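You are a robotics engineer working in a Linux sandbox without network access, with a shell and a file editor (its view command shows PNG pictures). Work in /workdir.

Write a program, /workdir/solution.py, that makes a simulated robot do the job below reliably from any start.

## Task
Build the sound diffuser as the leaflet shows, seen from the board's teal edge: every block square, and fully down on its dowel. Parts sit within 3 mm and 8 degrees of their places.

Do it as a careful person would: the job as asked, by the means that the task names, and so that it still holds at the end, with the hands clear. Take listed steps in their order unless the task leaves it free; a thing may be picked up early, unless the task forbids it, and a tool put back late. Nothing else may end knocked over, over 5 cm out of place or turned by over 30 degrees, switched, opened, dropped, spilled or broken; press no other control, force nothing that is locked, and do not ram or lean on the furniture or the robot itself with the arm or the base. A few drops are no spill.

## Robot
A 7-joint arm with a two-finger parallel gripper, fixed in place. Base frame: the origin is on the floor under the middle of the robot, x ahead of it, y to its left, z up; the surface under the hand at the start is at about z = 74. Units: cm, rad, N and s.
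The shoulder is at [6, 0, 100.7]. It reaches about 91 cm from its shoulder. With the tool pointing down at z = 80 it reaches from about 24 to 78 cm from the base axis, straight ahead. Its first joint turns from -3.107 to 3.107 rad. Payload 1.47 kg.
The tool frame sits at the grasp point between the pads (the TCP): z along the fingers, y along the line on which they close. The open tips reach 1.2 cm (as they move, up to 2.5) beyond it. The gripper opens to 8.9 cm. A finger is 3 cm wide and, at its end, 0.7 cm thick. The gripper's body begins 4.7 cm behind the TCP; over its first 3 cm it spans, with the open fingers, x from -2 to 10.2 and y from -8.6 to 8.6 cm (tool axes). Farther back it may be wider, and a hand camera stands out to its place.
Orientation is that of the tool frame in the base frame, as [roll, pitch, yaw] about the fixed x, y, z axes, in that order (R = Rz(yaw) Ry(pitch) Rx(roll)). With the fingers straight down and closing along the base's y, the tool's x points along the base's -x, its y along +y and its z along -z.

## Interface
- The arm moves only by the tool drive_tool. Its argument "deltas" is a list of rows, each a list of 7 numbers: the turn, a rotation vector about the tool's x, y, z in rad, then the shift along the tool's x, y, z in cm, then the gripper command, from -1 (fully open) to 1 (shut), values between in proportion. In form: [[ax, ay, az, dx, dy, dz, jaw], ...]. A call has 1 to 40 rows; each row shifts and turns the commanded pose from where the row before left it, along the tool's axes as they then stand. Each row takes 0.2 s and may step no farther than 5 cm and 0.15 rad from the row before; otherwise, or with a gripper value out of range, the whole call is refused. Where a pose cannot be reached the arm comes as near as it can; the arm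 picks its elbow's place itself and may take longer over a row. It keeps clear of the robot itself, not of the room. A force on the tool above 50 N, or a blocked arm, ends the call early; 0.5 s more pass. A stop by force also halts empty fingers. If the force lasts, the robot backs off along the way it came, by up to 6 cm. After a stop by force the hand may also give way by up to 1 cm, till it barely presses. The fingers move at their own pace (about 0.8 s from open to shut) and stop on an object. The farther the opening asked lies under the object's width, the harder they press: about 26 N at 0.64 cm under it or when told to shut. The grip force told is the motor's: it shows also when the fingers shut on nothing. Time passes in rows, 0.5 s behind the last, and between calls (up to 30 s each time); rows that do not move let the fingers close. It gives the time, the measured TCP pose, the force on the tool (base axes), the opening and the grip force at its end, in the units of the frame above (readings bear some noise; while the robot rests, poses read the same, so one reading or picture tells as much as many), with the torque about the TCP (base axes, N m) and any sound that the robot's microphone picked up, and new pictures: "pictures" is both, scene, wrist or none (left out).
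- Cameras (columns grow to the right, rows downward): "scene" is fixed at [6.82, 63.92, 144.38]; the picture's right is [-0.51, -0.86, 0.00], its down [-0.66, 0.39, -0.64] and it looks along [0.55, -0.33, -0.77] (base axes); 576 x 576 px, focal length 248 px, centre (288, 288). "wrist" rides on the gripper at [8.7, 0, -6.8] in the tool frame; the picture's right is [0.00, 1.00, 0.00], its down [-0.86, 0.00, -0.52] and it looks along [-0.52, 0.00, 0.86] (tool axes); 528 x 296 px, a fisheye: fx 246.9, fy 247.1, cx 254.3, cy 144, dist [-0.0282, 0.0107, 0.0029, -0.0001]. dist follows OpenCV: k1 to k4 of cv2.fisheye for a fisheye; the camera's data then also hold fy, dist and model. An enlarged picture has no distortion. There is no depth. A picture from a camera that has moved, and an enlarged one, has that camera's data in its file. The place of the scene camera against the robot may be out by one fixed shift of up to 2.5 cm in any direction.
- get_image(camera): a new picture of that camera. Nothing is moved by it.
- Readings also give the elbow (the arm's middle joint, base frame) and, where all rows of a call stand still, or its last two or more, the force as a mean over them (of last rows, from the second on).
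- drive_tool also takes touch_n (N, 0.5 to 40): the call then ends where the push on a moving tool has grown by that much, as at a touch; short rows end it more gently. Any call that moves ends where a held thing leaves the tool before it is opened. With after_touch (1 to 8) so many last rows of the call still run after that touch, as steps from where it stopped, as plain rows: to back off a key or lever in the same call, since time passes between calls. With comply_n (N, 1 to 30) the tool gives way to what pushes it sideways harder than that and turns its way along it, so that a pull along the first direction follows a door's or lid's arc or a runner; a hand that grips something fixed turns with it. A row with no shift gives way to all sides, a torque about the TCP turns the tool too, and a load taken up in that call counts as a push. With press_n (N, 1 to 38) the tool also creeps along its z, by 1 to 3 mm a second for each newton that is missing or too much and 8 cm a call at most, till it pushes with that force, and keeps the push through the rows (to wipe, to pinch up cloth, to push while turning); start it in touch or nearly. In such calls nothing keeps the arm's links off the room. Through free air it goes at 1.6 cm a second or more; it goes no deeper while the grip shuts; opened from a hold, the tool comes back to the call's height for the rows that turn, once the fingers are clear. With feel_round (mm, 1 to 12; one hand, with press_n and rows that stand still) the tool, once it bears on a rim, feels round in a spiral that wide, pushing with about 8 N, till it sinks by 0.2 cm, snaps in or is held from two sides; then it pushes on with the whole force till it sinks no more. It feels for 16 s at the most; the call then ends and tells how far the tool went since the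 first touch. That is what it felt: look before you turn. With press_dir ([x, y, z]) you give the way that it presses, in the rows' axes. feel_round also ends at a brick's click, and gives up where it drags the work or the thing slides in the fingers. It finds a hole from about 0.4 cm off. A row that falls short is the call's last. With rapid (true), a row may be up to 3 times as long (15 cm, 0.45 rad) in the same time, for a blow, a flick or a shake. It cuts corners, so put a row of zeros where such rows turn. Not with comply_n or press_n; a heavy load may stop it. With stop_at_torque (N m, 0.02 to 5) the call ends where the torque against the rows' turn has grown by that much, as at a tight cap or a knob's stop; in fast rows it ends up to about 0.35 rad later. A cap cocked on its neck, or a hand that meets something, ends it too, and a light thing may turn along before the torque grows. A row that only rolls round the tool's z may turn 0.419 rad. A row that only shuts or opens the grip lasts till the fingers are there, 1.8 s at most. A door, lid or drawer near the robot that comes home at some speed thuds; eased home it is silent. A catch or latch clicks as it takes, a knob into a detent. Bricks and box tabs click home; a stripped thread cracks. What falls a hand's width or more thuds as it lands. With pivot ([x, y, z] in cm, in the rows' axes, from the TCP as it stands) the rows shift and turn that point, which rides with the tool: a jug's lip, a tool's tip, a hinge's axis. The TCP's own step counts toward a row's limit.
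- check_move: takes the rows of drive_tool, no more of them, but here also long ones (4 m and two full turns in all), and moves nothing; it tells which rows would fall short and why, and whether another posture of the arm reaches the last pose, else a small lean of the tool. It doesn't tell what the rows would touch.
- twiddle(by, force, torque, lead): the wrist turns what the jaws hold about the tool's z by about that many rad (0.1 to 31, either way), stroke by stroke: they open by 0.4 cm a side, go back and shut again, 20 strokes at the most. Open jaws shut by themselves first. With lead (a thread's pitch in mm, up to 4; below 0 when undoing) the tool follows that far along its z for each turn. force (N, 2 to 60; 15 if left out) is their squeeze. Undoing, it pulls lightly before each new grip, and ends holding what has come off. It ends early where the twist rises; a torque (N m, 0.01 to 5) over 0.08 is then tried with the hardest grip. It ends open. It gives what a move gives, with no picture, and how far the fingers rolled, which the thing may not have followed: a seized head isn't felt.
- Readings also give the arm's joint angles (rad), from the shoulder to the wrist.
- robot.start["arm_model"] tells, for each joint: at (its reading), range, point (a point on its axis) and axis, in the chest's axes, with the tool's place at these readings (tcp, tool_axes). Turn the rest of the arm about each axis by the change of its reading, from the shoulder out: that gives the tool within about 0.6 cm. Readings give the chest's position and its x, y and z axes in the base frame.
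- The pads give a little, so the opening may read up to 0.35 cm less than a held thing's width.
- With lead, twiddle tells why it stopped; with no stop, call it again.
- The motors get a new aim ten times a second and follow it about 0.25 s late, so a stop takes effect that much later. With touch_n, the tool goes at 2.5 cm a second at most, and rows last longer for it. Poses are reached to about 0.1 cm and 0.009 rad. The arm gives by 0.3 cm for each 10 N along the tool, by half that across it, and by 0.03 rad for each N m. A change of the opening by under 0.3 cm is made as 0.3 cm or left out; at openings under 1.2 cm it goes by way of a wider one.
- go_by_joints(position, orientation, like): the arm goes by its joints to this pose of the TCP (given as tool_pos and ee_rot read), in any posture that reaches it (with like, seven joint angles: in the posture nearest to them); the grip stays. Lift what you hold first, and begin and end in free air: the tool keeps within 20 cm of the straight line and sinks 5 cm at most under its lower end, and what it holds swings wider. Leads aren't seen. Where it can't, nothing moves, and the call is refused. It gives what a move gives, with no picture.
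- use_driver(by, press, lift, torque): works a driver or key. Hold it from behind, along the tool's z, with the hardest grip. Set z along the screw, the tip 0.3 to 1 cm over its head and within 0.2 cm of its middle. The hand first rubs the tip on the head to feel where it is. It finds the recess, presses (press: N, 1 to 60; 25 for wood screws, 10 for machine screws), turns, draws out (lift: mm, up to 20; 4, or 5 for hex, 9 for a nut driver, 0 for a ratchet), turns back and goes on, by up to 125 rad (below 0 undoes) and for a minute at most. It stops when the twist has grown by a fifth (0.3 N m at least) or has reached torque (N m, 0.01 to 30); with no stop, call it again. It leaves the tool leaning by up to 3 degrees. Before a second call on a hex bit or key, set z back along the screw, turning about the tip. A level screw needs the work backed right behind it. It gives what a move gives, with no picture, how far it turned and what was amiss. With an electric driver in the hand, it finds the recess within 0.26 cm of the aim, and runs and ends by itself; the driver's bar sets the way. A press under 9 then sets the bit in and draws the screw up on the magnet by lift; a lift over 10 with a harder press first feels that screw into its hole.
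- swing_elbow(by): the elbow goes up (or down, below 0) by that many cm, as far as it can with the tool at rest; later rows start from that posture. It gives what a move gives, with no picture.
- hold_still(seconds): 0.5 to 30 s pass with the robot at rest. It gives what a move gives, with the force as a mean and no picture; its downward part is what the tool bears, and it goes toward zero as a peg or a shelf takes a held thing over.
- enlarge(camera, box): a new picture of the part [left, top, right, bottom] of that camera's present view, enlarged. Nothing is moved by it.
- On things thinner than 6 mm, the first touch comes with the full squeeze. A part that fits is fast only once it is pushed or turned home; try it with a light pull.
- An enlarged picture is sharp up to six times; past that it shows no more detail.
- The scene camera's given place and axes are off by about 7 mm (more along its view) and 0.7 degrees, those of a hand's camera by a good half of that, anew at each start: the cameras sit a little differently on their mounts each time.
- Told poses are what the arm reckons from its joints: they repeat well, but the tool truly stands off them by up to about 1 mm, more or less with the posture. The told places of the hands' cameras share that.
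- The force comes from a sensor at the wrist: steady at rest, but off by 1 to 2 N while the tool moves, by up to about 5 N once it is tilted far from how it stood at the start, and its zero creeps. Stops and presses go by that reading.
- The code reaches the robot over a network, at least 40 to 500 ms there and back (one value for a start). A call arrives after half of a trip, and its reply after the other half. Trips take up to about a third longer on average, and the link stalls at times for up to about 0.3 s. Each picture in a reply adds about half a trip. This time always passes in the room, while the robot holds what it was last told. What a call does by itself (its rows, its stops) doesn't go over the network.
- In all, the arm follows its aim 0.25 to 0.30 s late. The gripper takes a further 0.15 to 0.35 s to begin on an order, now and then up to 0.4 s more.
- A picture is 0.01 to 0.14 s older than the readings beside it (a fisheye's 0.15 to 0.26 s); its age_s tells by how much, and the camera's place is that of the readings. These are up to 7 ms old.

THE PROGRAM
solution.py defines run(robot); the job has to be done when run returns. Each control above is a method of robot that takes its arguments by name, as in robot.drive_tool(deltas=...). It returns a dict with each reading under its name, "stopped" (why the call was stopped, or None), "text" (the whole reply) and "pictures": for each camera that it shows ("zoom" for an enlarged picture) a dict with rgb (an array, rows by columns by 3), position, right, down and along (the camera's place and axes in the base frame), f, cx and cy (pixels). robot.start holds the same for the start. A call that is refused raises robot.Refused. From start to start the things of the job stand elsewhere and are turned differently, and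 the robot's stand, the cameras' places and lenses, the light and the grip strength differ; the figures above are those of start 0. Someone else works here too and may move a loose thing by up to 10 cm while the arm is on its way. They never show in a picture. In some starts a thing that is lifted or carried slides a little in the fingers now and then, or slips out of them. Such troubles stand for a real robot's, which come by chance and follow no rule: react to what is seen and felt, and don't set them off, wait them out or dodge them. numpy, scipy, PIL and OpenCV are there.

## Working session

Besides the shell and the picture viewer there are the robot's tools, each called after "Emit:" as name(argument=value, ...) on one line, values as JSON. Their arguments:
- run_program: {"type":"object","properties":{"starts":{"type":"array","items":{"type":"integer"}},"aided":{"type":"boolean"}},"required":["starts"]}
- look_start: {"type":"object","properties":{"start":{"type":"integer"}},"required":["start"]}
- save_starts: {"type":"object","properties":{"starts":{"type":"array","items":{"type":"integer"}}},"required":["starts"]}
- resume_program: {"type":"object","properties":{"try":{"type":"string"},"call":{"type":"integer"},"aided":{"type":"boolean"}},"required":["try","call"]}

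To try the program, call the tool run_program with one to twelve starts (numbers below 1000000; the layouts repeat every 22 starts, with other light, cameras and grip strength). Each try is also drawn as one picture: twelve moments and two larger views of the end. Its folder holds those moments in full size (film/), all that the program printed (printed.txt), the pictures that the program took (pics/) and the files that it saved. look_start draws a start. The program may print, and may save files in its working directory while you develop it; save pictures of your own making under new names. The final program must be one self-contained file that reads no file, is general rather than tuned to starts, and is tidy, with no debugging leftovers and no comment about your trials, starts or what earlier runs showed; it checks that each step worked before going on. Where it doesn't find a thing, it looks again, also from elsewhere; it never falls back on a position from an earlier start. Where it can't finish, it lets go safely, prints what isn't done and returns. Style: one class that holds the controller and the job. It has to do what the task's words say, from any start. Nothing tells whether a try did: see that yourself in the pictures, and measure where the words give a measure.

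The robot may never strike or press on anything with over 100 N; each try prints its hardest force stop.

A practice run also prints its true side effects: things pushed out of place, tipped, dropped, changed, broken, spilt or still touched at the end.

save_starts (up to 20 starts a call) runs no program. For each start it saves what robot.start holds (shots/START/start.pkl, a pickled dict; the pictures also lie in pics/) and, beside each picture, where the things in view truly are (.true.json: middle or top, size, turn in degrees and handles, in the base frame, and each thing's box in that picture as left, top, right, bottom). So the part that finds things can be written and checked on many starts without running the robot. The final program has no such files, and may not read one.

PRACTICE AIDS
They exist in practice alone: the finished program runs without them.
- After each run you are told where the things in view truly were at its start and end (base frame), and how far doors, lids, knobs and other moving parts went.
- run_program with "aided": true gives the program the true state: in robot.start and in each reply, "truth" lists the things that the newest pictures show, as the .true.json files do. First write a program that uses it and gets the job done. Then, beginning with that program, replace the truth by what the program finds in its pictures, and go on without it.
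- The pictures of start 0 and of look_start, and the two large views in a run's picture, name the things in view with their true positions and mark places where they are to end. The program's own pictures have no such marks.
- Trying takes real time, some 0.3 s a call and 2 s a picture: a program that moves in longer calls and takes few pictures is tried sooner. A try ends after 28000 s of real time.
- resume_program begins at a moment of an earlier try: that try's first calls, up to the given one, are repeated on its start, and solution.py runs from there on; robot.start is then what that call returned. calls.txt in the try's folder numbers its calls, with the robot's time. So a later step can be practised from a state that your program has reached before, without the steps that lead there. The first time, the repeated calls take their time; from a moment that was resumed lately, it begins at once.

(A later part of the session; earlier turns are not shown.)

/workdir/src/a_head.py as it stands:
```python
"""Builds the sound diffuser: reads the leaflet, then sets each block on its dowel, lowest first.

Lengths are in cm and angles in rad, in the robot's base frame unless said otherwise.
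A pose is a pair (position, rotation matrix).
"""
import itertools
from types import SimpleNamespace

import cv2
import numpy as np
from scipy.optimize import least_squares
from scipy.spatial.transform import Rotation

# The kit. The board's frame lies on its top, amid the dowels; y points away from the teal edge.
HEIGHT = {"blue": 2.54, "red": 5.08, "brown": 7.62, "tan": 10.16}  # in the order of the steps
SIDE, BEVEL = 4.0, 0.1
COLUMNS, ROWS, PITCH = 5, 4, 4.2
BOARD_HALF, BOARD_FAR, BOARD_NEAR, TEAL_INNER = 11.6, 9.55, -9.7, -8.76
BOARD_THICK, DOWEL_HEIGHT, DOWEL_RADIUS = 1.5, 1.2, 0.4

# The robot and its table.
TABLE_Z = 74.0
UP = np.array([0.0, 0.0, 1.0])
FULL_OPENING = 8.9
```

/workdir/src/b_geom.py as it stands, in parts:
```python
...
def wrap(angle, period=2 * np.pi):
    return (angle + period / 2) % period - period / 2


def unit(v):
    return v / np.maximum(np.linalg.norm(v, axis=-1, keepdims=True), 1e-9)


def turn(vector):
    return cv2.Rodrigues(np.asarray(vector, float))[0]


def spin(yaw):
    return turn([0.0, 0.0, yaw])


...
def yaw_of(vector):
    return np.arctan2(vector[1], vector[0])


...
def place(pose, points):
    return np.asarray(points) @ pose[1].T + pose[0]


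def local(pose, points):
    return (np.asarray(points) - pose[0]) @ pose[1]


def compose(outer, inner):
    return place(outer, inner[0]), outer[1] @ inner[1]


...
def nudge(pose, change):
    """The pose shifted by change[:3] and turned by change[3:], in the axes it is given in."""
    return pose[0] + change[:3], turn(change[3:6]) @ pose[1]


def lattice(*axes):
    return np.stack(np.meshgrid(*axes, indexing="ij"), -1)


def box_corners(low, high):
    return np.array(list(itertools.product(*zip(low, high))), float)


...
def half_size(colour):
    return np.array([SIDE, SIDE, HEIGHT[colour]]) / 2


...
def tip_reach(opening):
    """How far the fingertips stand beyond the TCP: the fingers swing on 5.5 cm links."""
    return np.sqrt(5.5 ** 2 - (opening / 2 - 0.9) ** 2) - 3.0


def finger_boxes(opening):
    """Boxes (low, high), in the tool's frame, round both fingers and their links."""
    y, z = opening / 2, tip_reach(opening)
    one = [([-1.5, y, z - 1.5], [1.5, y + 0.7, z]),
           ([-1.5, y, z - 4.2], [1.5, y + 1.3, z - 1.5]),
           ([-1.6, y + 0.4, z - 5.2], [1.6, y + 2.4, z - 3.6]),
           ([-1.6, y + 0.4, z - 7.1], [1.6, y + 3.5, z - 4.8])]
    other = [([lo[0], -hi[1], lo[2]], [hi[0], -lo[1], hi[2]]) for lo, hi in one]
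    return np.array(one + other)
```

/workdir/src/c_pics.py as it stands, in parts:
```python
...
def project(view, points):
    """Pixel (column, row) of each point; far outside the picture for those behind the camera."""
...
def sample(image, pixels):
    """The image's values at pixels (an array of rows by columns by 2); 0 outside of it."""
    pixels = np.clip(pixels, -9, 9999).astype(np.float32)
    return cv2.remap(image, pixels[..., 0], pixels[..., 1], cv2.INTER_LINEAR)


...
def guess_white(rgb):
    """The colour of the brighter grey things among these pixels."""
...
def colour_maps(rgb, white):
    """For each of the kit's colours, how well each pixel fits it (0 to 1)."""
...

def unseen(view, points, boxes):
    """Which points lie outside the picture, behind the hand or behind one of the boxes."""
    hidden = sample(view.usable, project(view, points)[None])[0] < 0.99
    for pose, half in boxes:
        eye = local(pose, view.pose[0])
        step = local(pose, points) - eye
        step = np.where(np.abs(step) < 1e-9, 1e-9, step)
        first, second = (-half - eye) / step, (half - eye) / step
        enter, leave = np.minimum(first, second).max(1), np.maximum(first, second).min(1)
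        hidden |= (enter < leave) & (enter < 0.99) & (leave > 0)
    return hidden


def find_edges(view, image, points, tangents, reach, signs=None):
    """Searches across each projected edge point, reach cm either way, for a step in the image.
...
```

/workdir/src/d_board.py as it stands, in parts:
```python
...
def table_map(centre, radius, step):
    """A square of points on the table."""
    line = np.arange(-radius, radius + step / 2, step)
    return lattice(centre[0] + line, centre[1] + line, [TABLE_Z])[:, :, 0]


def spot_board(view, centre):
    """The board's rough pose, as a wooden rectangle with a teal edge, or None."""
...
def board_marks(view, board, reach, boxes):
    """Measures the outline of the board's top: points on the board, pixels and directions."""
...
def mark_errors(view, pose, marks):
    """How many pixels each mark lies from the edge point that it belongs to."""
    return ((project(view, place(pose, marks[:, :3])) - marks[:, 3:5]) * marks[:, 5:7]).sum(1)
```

View /workdir/tmp/a.png

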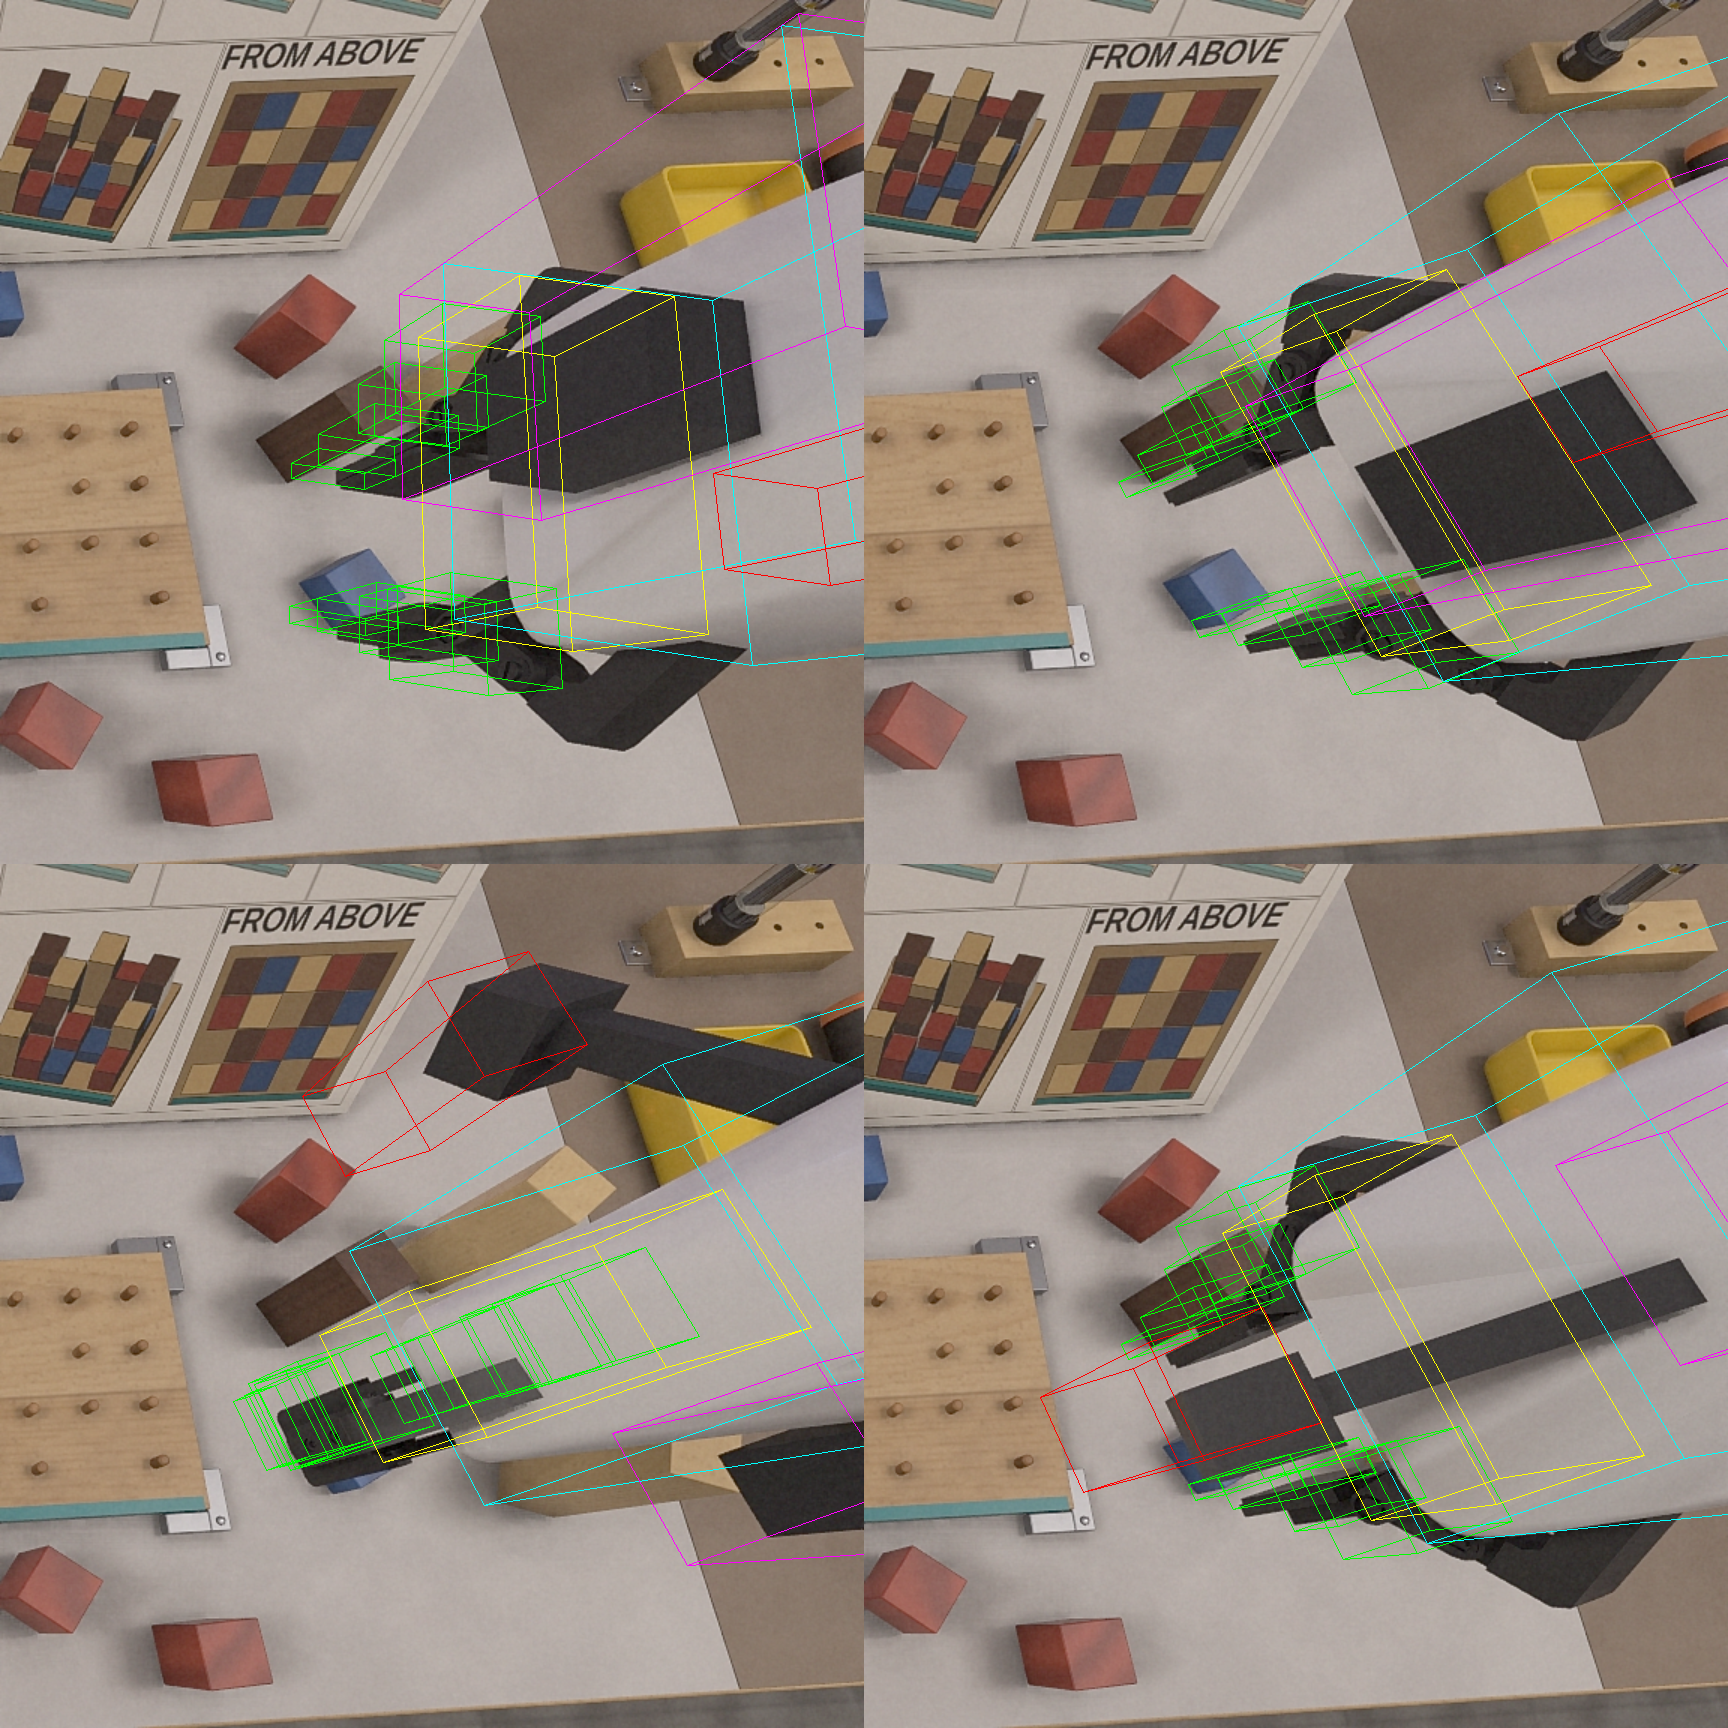

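```bash
cd /workdir; python3 - <<'E'
s=open('src/b_geom.py').read()
s=s[:s.index('def finger_boxes')]+'''def finger_boxes(opening):
    """Boxes (low, high), in the tool's frame, round both fingers and their links."""
    y, z = opening / 2, tip_reach(opening)
    one = [([-1.5, y, z - 1.5], [1.5, y + 0.7, z]),
           ([-1.5, y, z - 4.2], [1.5, y + 1.3, z - 1.5]),
           ([-1.6, y + 0.4, z - 6.0], [1.6, y + 2.4, z - 3.6]),
           ([-1.6, y + 0.4, z - 11.0], [1.6, y + 4.2, z - 5.4])]
    other = [([low[0], -high[1], low[2]], [high[0], -low[1], high[2]]) for low, high in one]
    return np.array(one + other)


'''
open('src/b_geom.py','w').write(s)
s=open('src/a_head.py').read()
s=s.replace('''FULL_OPENING = 8.9
''','''FULL_OPENING = 8.9
HAND_BOXES = np.array([  # palm, body, plug box, camera and its stalk, in the tool's frame
    [[-2.2, -4.8, -8.0], [2.2, 4.8, -4.7]], [[-4.2, -5.2, -30.0], [4.2, 5.2, -7.7]],
    [[-6.3, -2.4, -15.0], [-3.0, 2.4, -9.2]], [[7.0, -1.6, -9.8], [11.0, 1.6, -5.2]],
    [[3.0, -1.0, -15.0], [10.0, 1.0, -8.0]]])
''')
open('src/a_head.py','w').write(s)
s=open('src/c_pics.py').read()
s=s.replace('''def unseen(''','''def usable_pixels(view, opening):
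    """1 where the picture shows the room, 0 where it shows the hand or the lens's dark rim."""
    mask = np.ones(view.rgb.shape[:2], np.uint8)
    if view.dist is not None:
        mask[cv2.blur(view.rgb, (5, 5)).max(2) < 8] = 0
    for low, high in [*finger_boxes(opening), HAND_BOXES[0]]:
        corners = place(view.hand, box_corners(np.maximum(low, [-9, -9, -6]), high))
        outline = np.clip(project(view, corners), -3000, 3000).astype(np.int32)
        cv2.fillConvexPoly(mask, cv2.convexHull(outline), 0)
    mask[[0, -1]] = mask[:, [0, -1]] = 0
    return cv2.erode(mask, np.ones((5, 5))).astype(np.float32)


def camera_pose(view, mount, sag):
    """Where the camera truly was, given its mount's error and the hand's lean from its reading."""
    position, axes = compose(view.told, (mount[:3], turn(mount[3:])))
    lean = turn([*sag, 0.0])
    return view.hand[0] + lean @ (position - view.hand[0]), lean @ axes


def unseen(''')
open('src/c_pics.py','w').write(s)
s=open('src/d_board.py').read()
s+='''def calibrate(views, rough, boxes):
    """Fits the camera's mount, the hand's lean and the board's pose to views from all round.

    Returns these and the median error in pixels.
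    """
    spread = np.array([0.4] * 3 + [0.007] * 3 + [0.002] * 2 + [9, 9, 0.1, 0.002, 0.002, 1])

    def errors(x):
        for view in views:
            view.pose = camera_pose(view, x[:6], x[6:8])
        return np.concatenate([mark_errors(view, nudge(rough, x[8:]), found)
                               for view, found in zip(views, marks)] + [2 * x / spread])

    x, marks = np.zeros(14), []
    for reach in (1.5, 0.7, 0.3, 0.15):
        errors(x)
        marks = [board_marks(view, nudge(rough, x[8:]), reach, boxes) for view in views]
        x = least_squares(errors, x, x_scale=spread, loss="soft_l1", f_scale=0.5, max_nfev=25).x
    left = np.abs(errors(x)[:-14])
    return x[:6], x[6:8], nudge(rough, x[8:]), np.median(left) if len(left) > 300 else np.inf


'''
open('src/d_board.py','w').write(s)
E
cat > src/e_blocks.py <<'E'
# ---------------------------------------------------------------- blocks

def block_edges(view, pose, half):
    """Points and tangents along the edges of a block that face the camera, in the block's frame."""
    eye, core = local(pose, view.pose[0]), half - BEVEL
    points, tangents = [], []
    for along, one, two in ((0, 1, 2), (1, 2, 0), (2, 0, 1)):
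        tangent = np.eye(3)[along]
        line = np.linspace(0.35 - half[along], half[along] - 0.35, int(3.5 * half[along]) + 1)
        for signs in itertools.product((-1, 1), repeat=2):
            outward = np.zeros(3)
            outward[[one, two]] = signs
            sight = unit((eye - outward * half) * (1 - tangent))
            facing = (sight * outward)[[one, two]]
            if facing.max() < 0.08:
                continue
            if facing.min() < 0.08:  # an outline: the line of sight grazes the rounded edge
                normal = np.cross(tangent, sight)
                normal *= np.sign(normal @ outward)
            else:
                normal = unit(outward)
            points.append(outward * core + BEVEL * normal + line[:, None] * tangent)
            tangents.append(np.tile(tangent, (len(line), 1)))
    return np.vstack(points), np.vstack(tangents)


def block_marks(view, colour, pose, reach, boxes):
    """Measures a block's edges. Also gives, for each edge point in sight, whether it was met."""
    points, tangents = block_edges(view, pose, half_size(colour))
    seen = ~unseen(view, place(pose, points), boxes)
    if seen.sum() < 4:
        return np.zeros((0, 7)), np.zeros(0, bool)
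    points, tangents = points[seen], tangents[seen]
    pixels, across, step, offset = find_edges(view, view.relief, place(pose, points),
                                              tangents @ pose[1].T, reach)
    distance = np.linalg.norm(pose[0] - view.pose[0])
    met = (step > 0.07) & (np.abs(offset) < 0.6 + 0.1 * view.focal[0] / distance)
    return np.hstack([points, pixels, across])[step > 0.04], met


def colour_share(views, colour, pose, boxes=()):
    """How much of a block's place shows its colour, and how many views show that place."""
    points = place(pose, lattice(*[[-0.7, 0, 0.7]] * 3).reshape(-1, 3) * half_size(colour))
    values = [sample(view.colours[colour], project(view, points)[None])[0][~unseen(view, points, boxes)]
              for view in views]
    values = np.concatenate(values)
    return values.sum() / max(len(values), 1), len(values) / len(points)


def fit_block(views, colour, pose, free, reaches, boxes=(), stiffness=None):
    """Fits a block to its edges along the free directions (rows of six, as nudge takes them).

    Returns the pose and the share of the edges in sight that were met.
    """
    free = np.asarray(free, float)
    stiffness = np.full(len(free), 0.3) if stiffness is None else stiffness
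    x = np.zeros(len(free))

    def errors(x):
        moved = nudge(pose, x @ free)
        return np.concatenate([mark_errors(view, moved, found) for view, found in zip(views, marks)])

    for reach in reaches:
        marks = [block_marks(view, colour, nudge(pose, x @ free), reach, boxes)[0] for view in views]
        left = errors(x)
        slopes = np.column_stack([(errors(x + 1e-3 * d) - left) / 1e-3 for d in np.eye(len(x))])
        change = np.zeros(len(x))
        for scale in (8, 4, 2, 1, 0.7, 0.7):
            weighted = slopes.T / (1 + ((left + slopes @ change) / scale) ** 2)
            change = -np.linalg.solve(weighted @ slopes + np.diag(stiffness ** 2),
                                      weighted @ left + stiffness ** 2 * x)
        x += change
    pose = nudge(pose, x @ free)
    met = np.concatenate([block_marks(view, colour, pose, 0.15, boxes)[1] for view in views])
    return pose, met.sum() / max(len(met), 25)


ON_TABLE = np.eye(6)[[0, 1, 5]]


def colour_spots(views, colour, ground, heights):
    """Places where the views show the colour at all of these heights, the likeliest first."""
    total, count = 0.0, 0.0
    for view in views:
        pixels = [project(view, ground + z * UP) for z in heights]
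        seen = np.min([sample(view.usable, p) for p in pixels], 0)
        seen *= (unit(view.pose[0] - ground)[..., 2] ** 2).astype(np.float32)
        total = total + seen * np.min([sample(view.colours[colour], p) for p in pixels], 0)
        count = count + seen
    share = (total / np.maximum(count, 0.15)).astype(np.float32)
    step = ground[1, 0, 0] - ground[0, 0, 0]
    radius = np.linalg.norm(table_map([0, 0], 11 * step, step)[..., :2], axis=-1)
    core, ring = radius < 1.9, (radius > 3.0) & (radius < 4.2)
    score = cv2.filter2D(share, -1, core / core.sum() - 0.7 * ring / ring.sum())
    peaks = (score > 0.25) & (score == cv2.dilate(score, np.ones((9, 9))))
    return ground[peaks][np.argsort(-score[peaks])]


def solid(block):
    return block.pose, half_size(block.colour)


def find_blocks(views, ground, allowed, fixed=()):
    """The blocks that stand on this part of the table; fixed are boxes that may hide them."""
    found = []
    for colour, height in HEIGHT.items():
        for spot in colour_spots(views, colour, ground, (0.3, height / 2, height - 0.3))[:12]:
            if not allowed(spot):
                continue
            near = sorted(views, key=lambda view: -sight_of(view, spot + height / 2 * UP))[:3]
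            tries = [fit_block(near, colour, (spot + height / 2 * UP, spin(yaw)), ON_TABLE,
                               (0.8, 0.5), fixed) for yaw in np.radians([0, 22, 45, 67])]
            pose = max(tries, key=lambda pair: pair[1])[0]
            found.append(SimpleNamespace(colour=colour, pose=pose, views=near, score=0.0))
    for _ in range(2):
        sure = [block for block in found if block.score > 0.45]
        for block in found:
            boxes = [*fixed, *(solid(other) for other in sure
                               if 4 < np.linalg.norm((other.pose[0] - block.pose[0])[:2]) < 20)]
            block.pose, met = fit_block(block.views, block.colour, block.pose, ON_TABLE, (0.3, 0.2), boxes)
            block.met, block.share = met, colour_share(block.views, block.colour, block.pose, boxes)[0]
            block.score = met * np.sqrt(block.share)
    kept = []
    for block in sorted(found, key=lambda block: -block.score):
        if all(np.linalg.norm((block.pose[0] - other.pose[0])[:2]) > 3.6 for other in kept):
            kept.append(block)
    return kept


def sight_of(view, point):
    """How well a view shows a point: from near, from above and not past the hand."""
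    points = point + box_corners([-2, -2, -1], [2, 2, 1])
    line = view.pose[0] - point
    return (~unseen(view, points, ())).mean() ** 2 * view.focal[0] * line[2] / (line @ line)


E
cat > tl.py <<'E'
import pickle,time,json,sys
for n in ('a_head','b_geom','c_pics','d_board','e_blocks','f_leaf'):
    try: exec(open(f'/workdir/src/{n}.py').read())
    except FileNotFoundError: pass
np.set_printoptions(suppress=True,linewidth=200,precision=3)
def mk(d,white=None):
    v=SimpleNamespace(**d); v.pose=v.told; v.smooth=cv2.GaussianBlur(v.rgb.astype('f'),(0,0),.7)
    v.white=guess_white(v.rgb) if white is None else white
    v.colours=colour_maps(v.smooth,v.white); v.usable=usable_pixels(v,v.opening)
    v.relief=(2*np.sqrt((v.smooth+4)/(v.white+4))).astype('f')
    return v
def load(s):
    L=[d for d in pickle.load(open(f'runs/007_start{s}/log.pkl','rb')) if d['tag']!='hand']
    w=guess_white([d for d in L if d['tag']=='leafz'][1]['rgb']); return [mk(d,w) for d in L]
NAME={'short':'blue','low':'red','medium':'brown','tall':'tan'}
def truth(s): return [(NAME[t['name'].split()[0]],np.array(t['centre']),t['yaw']) for t in json.load(open(f'shots/{s%22}/pics/000_scene.true.json'))['things']]
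E
cat > t_cal.py <<'E'
from tl import *
for s in (1,6,10,14,16,20):
    V=load(s); b=spot_board(V[0],[45,25]); t=time.time()
    C=[v for v in V if v.tag in('cal','leafz')]
    m,sag,B,e=calibrate(C,b,[])
    print(s,V[0].white,'mount',m,'sag',sag*1000,'board',B[0],np.degrees(Rotation.from_matrix(B[1]).as_euler('xyz')),round(e,3),round(time.time()-t,1))
    for v in V: v.pose=camera_pose(v,m,sag)
    out=[]
    for v in [v for v in V if v.tag in('cal','calf')]:
        k=board_marks(v,B,.15,[]); r=least_squares(lambda x:np.r_[mark_errors(v,compose(B,(np.r_[x,0],np.eye(3))),k),x],[0,0],loss='soft_l1',f_scale=.5).x
        out.append('%s(%.1f %.1f)'%(v.tag[-1],*(r*10)))
    print('   ',*out)
    S=[v for v in V if v.tag in('survey','leaf')]; t=time.time()
    def allowed(p): q=local(B,p); return (abs(q[0])>13 or abs(q[1])>11) and 22<np.hypot(p[0]-6,p[1])<92
    F=find_blocks(S,table_map(B[0],64,.4),allowed); T=truth(s); o=[];errs=[]
    for f in F:
        d=[(np.linalg.norm(c-f.pose[0]),y) for n,c,y in T if n==f.colour]; d,y=min(d)
        if d<1.5: errs.append((d,abs(wrap(np.degrees(yaw_of(f.pose[1][:,0]))-y,90)),f.met,f.share,f.score))
        else: o.append('%s(%.0f,%.0f) %.2f %.2f'%(f.colour,*f.pose[0][:2],f.met,f.share))
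    errs=np.array(errs); print('    found',len(errs),'max',errs.max(0)[:2],'min',errs.min(0)[2:],round(time.time()-t,1),'extra',*o)
E
python3 t_cal.py
```

```text
1 [153. 148. 147.] mount [-0.198  0.162 -0.253  0.001  0.003  0.003] sag [-0.051 -0.544] board [31.783 47.514 75.372] [ -0.046   0.012 -44.826] 0.232 0.3
    l(0.3 -0.6) l(0.3 0.4) f(-0.4 -0.3) l(-0.1 -0.2) f(-0.5 -0.7) l(-0.1 0.1) l(0.2 -0.2) l(-0.2 0.1) f(-0.1 0.1) l(-0.0 -0.1)
    found 16 max [0.308 3.359] min [0.802 0.87  0.791] 1.3 extra red(25,28) 0.92 0.97 tan(83,24) 0.30 0.47 brown(95,9) 0.26 0.55
6 [192. 181. 171.] mount [ 0.103 -0.587 -0.291 -0.003 -0.002 -0.004] sag [ 3.195 -3.017] board [56.599 29.851 75.396] [ -0.008  -0.021 -45.11 ] 0.469 0.3
    l(-1.8 -1.4) l(0.6 0.4) f(0.1 -0.5) l(0.0 -0.1) f(-0.3 -0.3) l(0.3 -1.0) l(-0.6 1.7) l(-0.5 -0.0) f(-0.1 -1.0) l(0.2 0.3)
    found 16 max [0.395 2.028] min [0.626 0.859 0.618] 1.2 extra red(61,45) 0.76 0.98
10 [177. 160. 143.] mount [ 0.252 -0.029 -0.556 -0.001 -0.009  0.003] sag [-0.087 -0.318] board [51.004 16.042 75.364] [ -0.198   0.007 -89.948] 0.223 0.3
    l(0.4 0.0) l(-0.0 0.1) f(-0.1 0.1) l(-0.1 -0.1) f(-0.2 -0.3) l(0.1 0.2) l(0.3 0.1) l(-0.0 0.1) f(-0.0 -0.0) l(-0.2 -0.5)
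    found 14 max [0.181 1.764] min [0.849 0.772 0.775] 1.2 extra red(33,10) 0.92 1.00 tan(-13,77) 0.47 0.70 tan(-13,52) 0.32 0.94 tan(-13,57) 0.26 0.97 tan(-11,69) 0.31 0.58
14 [151. 138. 125.] mount [-0.129  0.013 -0.5    0.004 -0.005 -0.002] sag [-1.057  0.428] board [49.542 43.782 75.339] [ -0.292  -0.091 -44.982] 0.158 0.3
    l(-0.2 -0.1) l(0.0 0.1) f(-0.1 0.4) l(0.1 -0.1) f(-0.6 -0.4) l(0.1 -0.0) l(0.0 0.4) l(-0.0 -0.1) f(0.4 0.1) l(0.1 -0.1)
    found 16 max [0.201 3.529] min [0.836 0.879 0.836] 1.2 extra red(55,13) 0.96 1.00
16 [203. 189. 179.] mount [-0.125 -0.295 -0.588  0.005  0.001  0.006] sag [ 0.01  -6.554] board [61.137 -9.121 75.585] [  0.019   0.043 -90.213] 0.388 0.4
    l(1.3 -0.3) l(-0.2 -0.1) f(-0.9 -0.0) l(0.0 0.0) f(-1.1 -0.3) l(0.0 -0.3) l(-0.9 0.7) l(-0.4 0.0) f(0.0 0.2) l(1.6 0.2)
    found 16 max [0.276 2.082] min [0.859 0.714 0.784] 1.2 extra red(63,-51) 0.91 0.99 tan(-3,-57) 0.29 0.99 tan(-3,-61) 0.26 0.96
20 [178. 158. 137.] mount [ 0.099  0.189  0.454 -0.009 -0.005  0.01 ] sag [-0.819 -0.619] board [45.865 40.275 75.496] [ -0.099  -0.076 -44.973] 0.323 0.3
    l(0.0 0.1) l(-0.2 -0.1) f(0.1 0.3) l(0.1 0.1) f(-0.4 -0.1) l(-0.5 0.5) l(-0.4 -0.9) l(0.7 -0.1) f(0.5 0.1) l(0.3 0.4)
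    found 16 max [0.176 2.521] min [0.87  0.845 0.848] 1.2 extra red(71,20) 0.93 0.98
```

```bash
cd /workdir && ls && wc -l src/*.py && cat src/a_head.py src/b_geom.py
```

```text
c1.py
g1.py
g2.py
g3.py
lib0.py
lm.py
lm2.py
m1.py
m2.py
mont.py
p1.py
p2.py
p3.py
p4.py
pics
runs
shots
solution.py
src
start0
t_board.py
t_cal.py
t_hand.py
tl.py
tmp
   30 src/a_head.py
   97 src/b_geom.py
  126 src/c_pics.py
   79 src/d_board.py
  136 src/e_blocks.py
   78 src/k_class.py
  546 total
"""Builds the sound diffuser: reads the leaflet, then sets each block on its dowel, lowest first.

Lengths are in cm and angles in rad, in the robot's base frame unless said otherwise.
A pose is a pair (position, rotation matrix).
"""
import itertools
from types import SimpleNamespace

import cv2
import numpy as np
from scipy.optimize import least_squares
from scipy.spatial.transform import Rotation

# The kit. The board's frame lies on its top, amid the dowels; y points away from the teal edge.
HEIGHT = {"blue": 2.54, "red": 5.08, "brown": 7.62, "tan": 10.16}  # in the order of the steps
SIDE, BEVEL = 4.0, 0.1
COLUMNS, ROWS, PITCH = 5, 4, 4.2
BOARD_HALF, BOARD_FAR, BOARD_NEAR, TEAL_INNER = 11.6, 9.55, -9.7, -8.76
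BOARD_THICK, DOWEL_HEIGHT, DOWEL_RADIUS = 1.5, 1.2, 0.4

# The robot and its table.
TABLE_Z = 74.0
UP = np.array([0.0, 0.0, 1.0])
FULL_OPENING = 8.9
HAND_BOXES = np.array([  # palm, body, plug box, camera and its stalk, in the tool's frame
    [[-2.2, -4.8, -8.0], [2.2, 4.8, -4.7]], [[-4.2, -5.2, -30.0], [4.2, 5.2, -7.7]],
    [[-6.3, -2.4, -15.0], [-3.0, 2.4, -9.2]], [[7.0, -1.6, -9.8], [11.0, 1.6, -5.2]],
    [[3.0, -1.0, -15.0], [10.0, 1.0, -8.0]]])


# ---------------------------------------------------------------- geometry

def wrap(angle, period=2 * np.pi):
    return (angle + period / 2) % period - period / 2


def unit(v):
    return v / np.maximum(np.linalg.norm(v, axis=-1, keepdims=True), 1e-9)


def turn(vector):
    return cv2.Rodrigues(np.asarray(vector, float))[0]


def spin(yaw):
    return turn([0.0, 0.0, yaw])


def heading(yaw):
    return np.array([np.cos(yaw), np.sin(yaw), 0.0])


def yaw_of(vector):
    return np.arctan2(vector[1], vector[0])


def hand_axes(yaw, tilt=0.0):
    """Fingers down with the camera toward yaw; tilt leans the fingers toward the camera's side."""
    return spin(yaw) @ np.diag([1.0, -1.0, -1.0]) @ turn([0.0, tilt, 0.0])


def hand_angles(axes):
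    """The yaw and tilt that hand_axes takes."""
    yaw = yaw_of(axes[:, 1]) + np.pi / 2
    return yaw, np.arctan2(axes[:, 2] @ heading(yaw), -axes[2, 2])


def place(pose, points):
    return np.asarray(points) @ pose[1].T + pose[0]


def local(pose, points):
    return (np.asarray(points) - pose[0]) @ pose[1]


def compose(outer, inner):
    return place(outer, inner[0]), outer[1] @ inner[1]


def invert(pose):
    return -pose[0] @ pose[1], pose[1].T


def nudge(pose, change):
    """The pose shifted by change[:3] and turned by change[3:], in the axes it is given in."""
    return pose[0] + change[:3], turn(change[3:6]) @ pose[1]


def lattice(*axes):
    return np.stack(np.meshgrid(*axes, indexing="ij"), -1)


def box_corners(low, high):
    return np.array(list(itertools.product(*zip(low, high))), float)


def box_distance(points, low, high):
    """Distance of points from a box along the axes; below 0 inside."""
    beyond = np.maximum(low - points, points - high)
    return np.linalg.norm(np.maximum(beyond, 0), axis=-1) + np.minimum(beyond.max(-1), 0)


def half_size(colour):
    return np.array([SIDE, SIDE, HEIGHT[colour]]) / 2


def cell_centre(cell):
    column, row = cell
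    return np.array([(column - (COLUMNS - 1) / 2) * PITCH, (row - (ROWS - 1) / 2) * PITCH, 0.0])


def tip_reach(opening):
    """How far the fingertips stand beyond the TCP: the fingers swing on 5.5 cm links."""
    return np.sqrt(5.5 ** 2 - (opening / 2 - 0.9) ** 2) - 3.0


def finger_boxes(opening):
    """Boxes (low, high), in the tool's frame, round both fingers and their links."""
    y, z = opening / 2, tip_reach(opening)
    one = [([-1.5, y, z - 1.5], [1.5, y + 0.7, z]),
           ([-1.5, y, z - 4.2], [1.5, y + 1.3, z - 1.5]),
           ([-1.6, y + 0.4, z - 6.0], [1.6, y + 2.4, z - 3.6]),
           ([-1.6, y + 0.4, z - 11.0], [1.6, y + 4.2, z - 5.4])]
    other = [([low[0], -high[1], low[2]], [high[0], -low[1], high[2]]) for low, high in one]
    return np.array(one + other)
```

```bash
cd /workdir && cat src/c_pics.py src/d_board.py
```

```text
# ---------------------------------------------------------------- pictures

def project(view, points):
    """Pixel (column, row) of each point; far outside the picture for those behind the camera."""
    q = local(view.pose, points)
    ahead = np.maximum(q[..., 2], 1e-3)
    if view.dist is None:
        scale = 1 / ahead
    else:
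        radius = np.maximum(np.hypot(q[..., 0], q[..., 1]), 1e-9)
        angle = np.arctan2(radius, ahead)
        scale = angle * np.polyval([*view.dist[::-1], 1.0], angle ** 2) / radius
    return q[..., :2] * scale[..., None] * view.focal + view.centre


def rays(view, pixels):
    """Unit directions through pixels."""
    q = (np.asarray(pixels, float) - view.centre) / view.focal
    if view.dist is not None:
        bent = np.maximum(np.linalg.norm(q, axis=-1), 1e-9)
        angle = bent
        for _ in range(5):
            angle = bent / np.polyval([*view.dist[::-1], 1.0], angle ** 2)
        q = q * (np.tan(np.minimum(angle, 1.5)) / bent)[..., None]
    return unit(np.concatenate([q, np.ones_like(q[..., :1])], -1)) @ view.pose[1].T


def sample(image, pixels):
    """The image's values at pixels (an array of rows by columns by 2); 0 outside of it."""
    pixels = np.clip(pixels, -9, 9999).astype(np.float32)
    return cv2.remap(image, pixels[..., 0], pixels[..., 1], cv2.INTER_LINEAR)


def ramp(x, zero, one):
    return np.clip((x - zero) / (one - zero), 0, 1)


def band(x, low, high, soft):
    return ramp(x, low - soft, low + soft) * ramp(x, high + soft, high - soft)


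def guess_white(rgb):
    """The colour of the brighter grey things among these pixels."""
    pixels = rgb.reshape(-1, 3).astype(np.float32)
    bright = pixels.mean(1)
    grey = pixels.min(1) > 0.7 * pixels.max(1)
    grey &= bright >= np.percentile(bright[grey], 65) if grey.any() else True
    return np.median(pixels[grey], 0) if grey.any() else np.full(3, 180.0)


def tones(rgb, white):
    """Hue (degrees), chroma and lightness from the logarithms of a colour, against white."""
    red, green, blue = np.moveaxis(np.log((rgb + 4.0) / (white + 4.0)).astype(np.float32), -1, 0)
    warm, yellow = red - green, green - blue
    return (np.degrees(np.arctan2(yellow, warm)), np.hypot(warm, yellow),
            np.maximum(red, np.maximum(green, blue)))


def colour_maps(rgb, white):
    """For each of the kit's colours, how well each pixel fits it (0 to 1)."""
    hue, chroma, light = tones(rgb, white)
    return {
        "blue": band(hue, -158, -100, 8) * ramp(chroma, 0.08, 0.2),
        "red": band(hue, -12, 22, 4) * ramp(chroma + 0.25 * light, 0.08, 0.2),
        "brown": (band(hue, 12, 52, 5) * band(chroma, 0.1, 0.55, 0.04) * ramp(light, -0.35, -0.6)),
        "tan": band(hue, 52, 80, 5) * ramp(chroma, 0.24, 0.32) * ramp(light, -1.5, -1.2),
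        "teal": band(hue % 360, 150, 200, 10) * ramp(chroma, 0.08, 0.3),
    }


def usable_pixels(view, opening):
    """1 where the picture shows the room, 0 where it shows the hand or the lens's dark rim."""
    mask = np.ones(view.rgb.shape[:2], np.uint8)
    if view.dist is not None:
        mask[cv2.blur(view.rgb, (5, 5)).max(2) < 8] = 0
    for low, high in [*finger_boxes(opening), HAND_BOXES[0]]:
        corners = place(view.hand, box_corners(np.maximum(low, [-9, -9, -6]), high))
        outline = np.clip(project(view, corners), -3000, 3000).astype(np.int32)
        cv2.fillConvexPoly(mask, cv2.convexHull(outline), 0)
    mask[[0, -1]] = mask[:, [0, -1]] = 0
    return cv2.erode(mask, np.ones((5, 5))).astype(np.float32)


def camera_pose(view, mount, sag):
    """Where the camera truly was, given its mount's error and the hand's lean from its reading."""
    position, axes = compose(view.told, (mount[:3], turn(mount[3:])))
    lean = turn([*sag, 0.0])
    return view.hand[0] + lean @ (position - view.hand[0]), lean @ axes


def unseen(view, points, boxes):
    """Which points lie outside the picture, behind the hand or behind one of the boxes."""
    hidden = sample(view.usable, project(view, points)[None])[0] < 0.99
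    for pose, half in boxes:
        eye = local(pose, view.pose[0])
        step = local(pose, points) - eye
        step = np.where(np.abs(step) < 1e-9, 1e-9, step)
        first, second = (-half - eye) / step, (half - eye) / step
        enter, leave = np.minimum(first, second).max(1), np.maximum(first, second).min(1)
        hidden |= (enter < leave) & (enter < 0.99) & (leave > 0)
    return hidden


def find_edges(view, image, points, tangents, reach, signs=None):
    """Searches across each projected edge point, reach cm either way, for a step in the image.

    With signs, only a step of that sign counts (toward the tangent's right, in the picture).
    Returns the steps' pixels, the search directions, the steps' heights and their offsets.
    """
    pixels = project(view, points)
    across = unit(project(view, points + 0.05 * tangents) - pixels) @ [[0, 1], [-1, 0]]
    span = max(reach * view.focal[0] / np.linalg.norm(points - view.pose[0], axis=1).mean(), 2.0)
    offsets = np.arange(-np.ceil(span) - 1.5, np.ceil(span) + 1.6, 0.5)
    profile = sample(image, pixels[:, None] + across[:, None] * offsets[:, None])
    slope = profile[:, 4:] - profile[:, :-4]
    offsets = offsets[2:-2]
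    step = np.linalg.norm(slope, axis=-1) if signs is None else slope * signs[:, None]
    peaks = (step[:, 1:-1] > step[:, :-2]) & (step[:, 1:-1] >= step[:, 2:])
    merit = peaks * np.sqrt(np.maximum(step[:, 1:-1], 0)) / (1 + (offsets[1:-1] / span) ** 2)
    index, best = np.arange(len(points)), merit.argmax(1) + 1
    before, at, after = (step[index, best + k] for k in (-1, 0, 1))
    bend = np.minimum(before - 2 * at + after, -1e-6)
    offset = offsets[best] + np.clip(0.25 * (before - after) / bend, -0.5, 0.5)
    return pixels + across * offset[:, None], across, at * (merit.max(1) > 0), offset


# ---------------------------------------------------------------- the board

def table_map(centre, radius, step):
    """A square of points on the table."""
    line = np.arange(-radius, radius + step / 2, step)
    return lattice(centre[0] + line, centre[1] + line, [TABLE_Z])[:, :, 0]


def spot_board(view, centre):
    """The board's rough pose, as a wooden rectangle with a teal edge, or None."""
    step = 0.6
    ground = table_map(centre, 80, step) + BOARD_THICK * UP
    pixels = project(view, ground)
    wood, teal = (sample(view.colours[name], pixels) for name in ("tan", "teal"))
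    teal = cv2.dilate(teal, np.ones((2, 2)))
    patch = table_map([0, 0], 30 * step, step)
    best, found = 0.5, None
    for yaw in np.radians(np.arange(0, 360, 4)):
        x, y, _ = np.moveaxis(patch @ spin(yaw), -1, 0)
        beyond = np.maximum(np.abs(x) - BOARD_HALF, np.maximum(y - BOARD_FAR, TEAL_INNER - y))
        inside, round_it = beyond < 0, (beyond > 0) & (beyond < 2)
        stripe = (np.abs(x) < BOARD_HALF) & (y > BOARD_NEAR) & (y < TEAL_INNER)
        wooden = cv2.filter2D(wood, -1, inside / inside.sum() - round_it / round_it.sum())
        score = wooden * np.sqrt(np.maximum(cv2.filter2D(teal, -1, stripe / stripe.sum()), 0))
        if score.max() > best:
            best = score.max()
            found = ground[np.unravel_index(score.argmax(), score.shape)], spin(yaw)
    return found


def board_marks(view, board, reach, boxes):
    """Measures the outline of the board's top: points on the board, pixels and directions."""
    x, inset = BOARD_HALF, BOARD_HALF - 0.8
    lines = [((x, TEAL_INNER), (x, BOARD_FAR), 0), ((x, BOARD_FAR), (-x, BOARD_FAR), 0),
             ((-x, BOARD_FAR), (-x, TEAL_INNER), 0), ((-inset, TEAL_INNER), (inset, TEAL_INNER), 1)]
    rgb = view.smooth / view.white * 200
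    images = [rgb[..., 0] - rgb[..., 2], rgb[..., 0] - rgb[..., 1]]
    eye, marks = local(board, view.pose[0]), []
    for start, end, striped in lines:
        start, end = np.array([*start, 0.0]), np.array([*end, 0.0])
        points, tangent = np.linspace(start, end, 42)[1:-1], unit(end - start)
        if not striped and (eye - start) @ np.cross(tangent, UP) > 0:
            continue  # the side's wood, not the top's, would make this outline
        points = points[~unseen(view, place(board, points), boxes)]
        if len(points):
            pixels, across, step, _ = find_edges(view, images[striped].astype(np.float32),
                                                 place(board, points), board[1] @ tangent, reach,
                                                 -np.ones(len(points)))
            marks.append(np.hstack([points, pixels, across])[step > 6])
    return np.vstack(marks) if marks else np.zeros((0, 7))


def mark_errors(view, pose, marks):
    """How many pixels each mark lies from the edge point that it belongs to."""
    return ((project(view, place(pose, marks[:, :3])) - marks[:, 3:5]) * marks[:, 5:7]).sum(1)


def calibrate(views, rough, boxes):
    """Fits the camera's mount, the hand's lean and the board's pose to views from all round.

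    Returns these and the median error in pixels.
    """
    spread = np.array([0.4] * 3 + [0.007] * 3 + [0.002] * 2 + [9, 9, 0.1, 0.002, 0.002, 1])

    def errors(x):
        for view in views:
            view.pose = camera_pose(view, x[:6], x[6:8])
        return np.concatenate([mark_errors(view, nudge(rough, x[8:]), found)
                               for view, found in zip(views, marks)] + [2 * x / spread])

    x, marks = np.zeros(14), []
    for reach in (1.5, 0.7, 0.3, 0.15):
        errors(x)
        marks = [board_marks(view, nudge(rough, x[8:]), reach, boxes) for view in views]
        x = least_squares(errors, x, x_scale=spread, loss="soft_l1", f_scale=0.5, max_nfev=25).x
    left = np.abs(errors(x)[:-14])
    return x[:6], x[6:8], nudge(rough, x[8:]), np.median(left) if len(left) > 300 else np.inf
```

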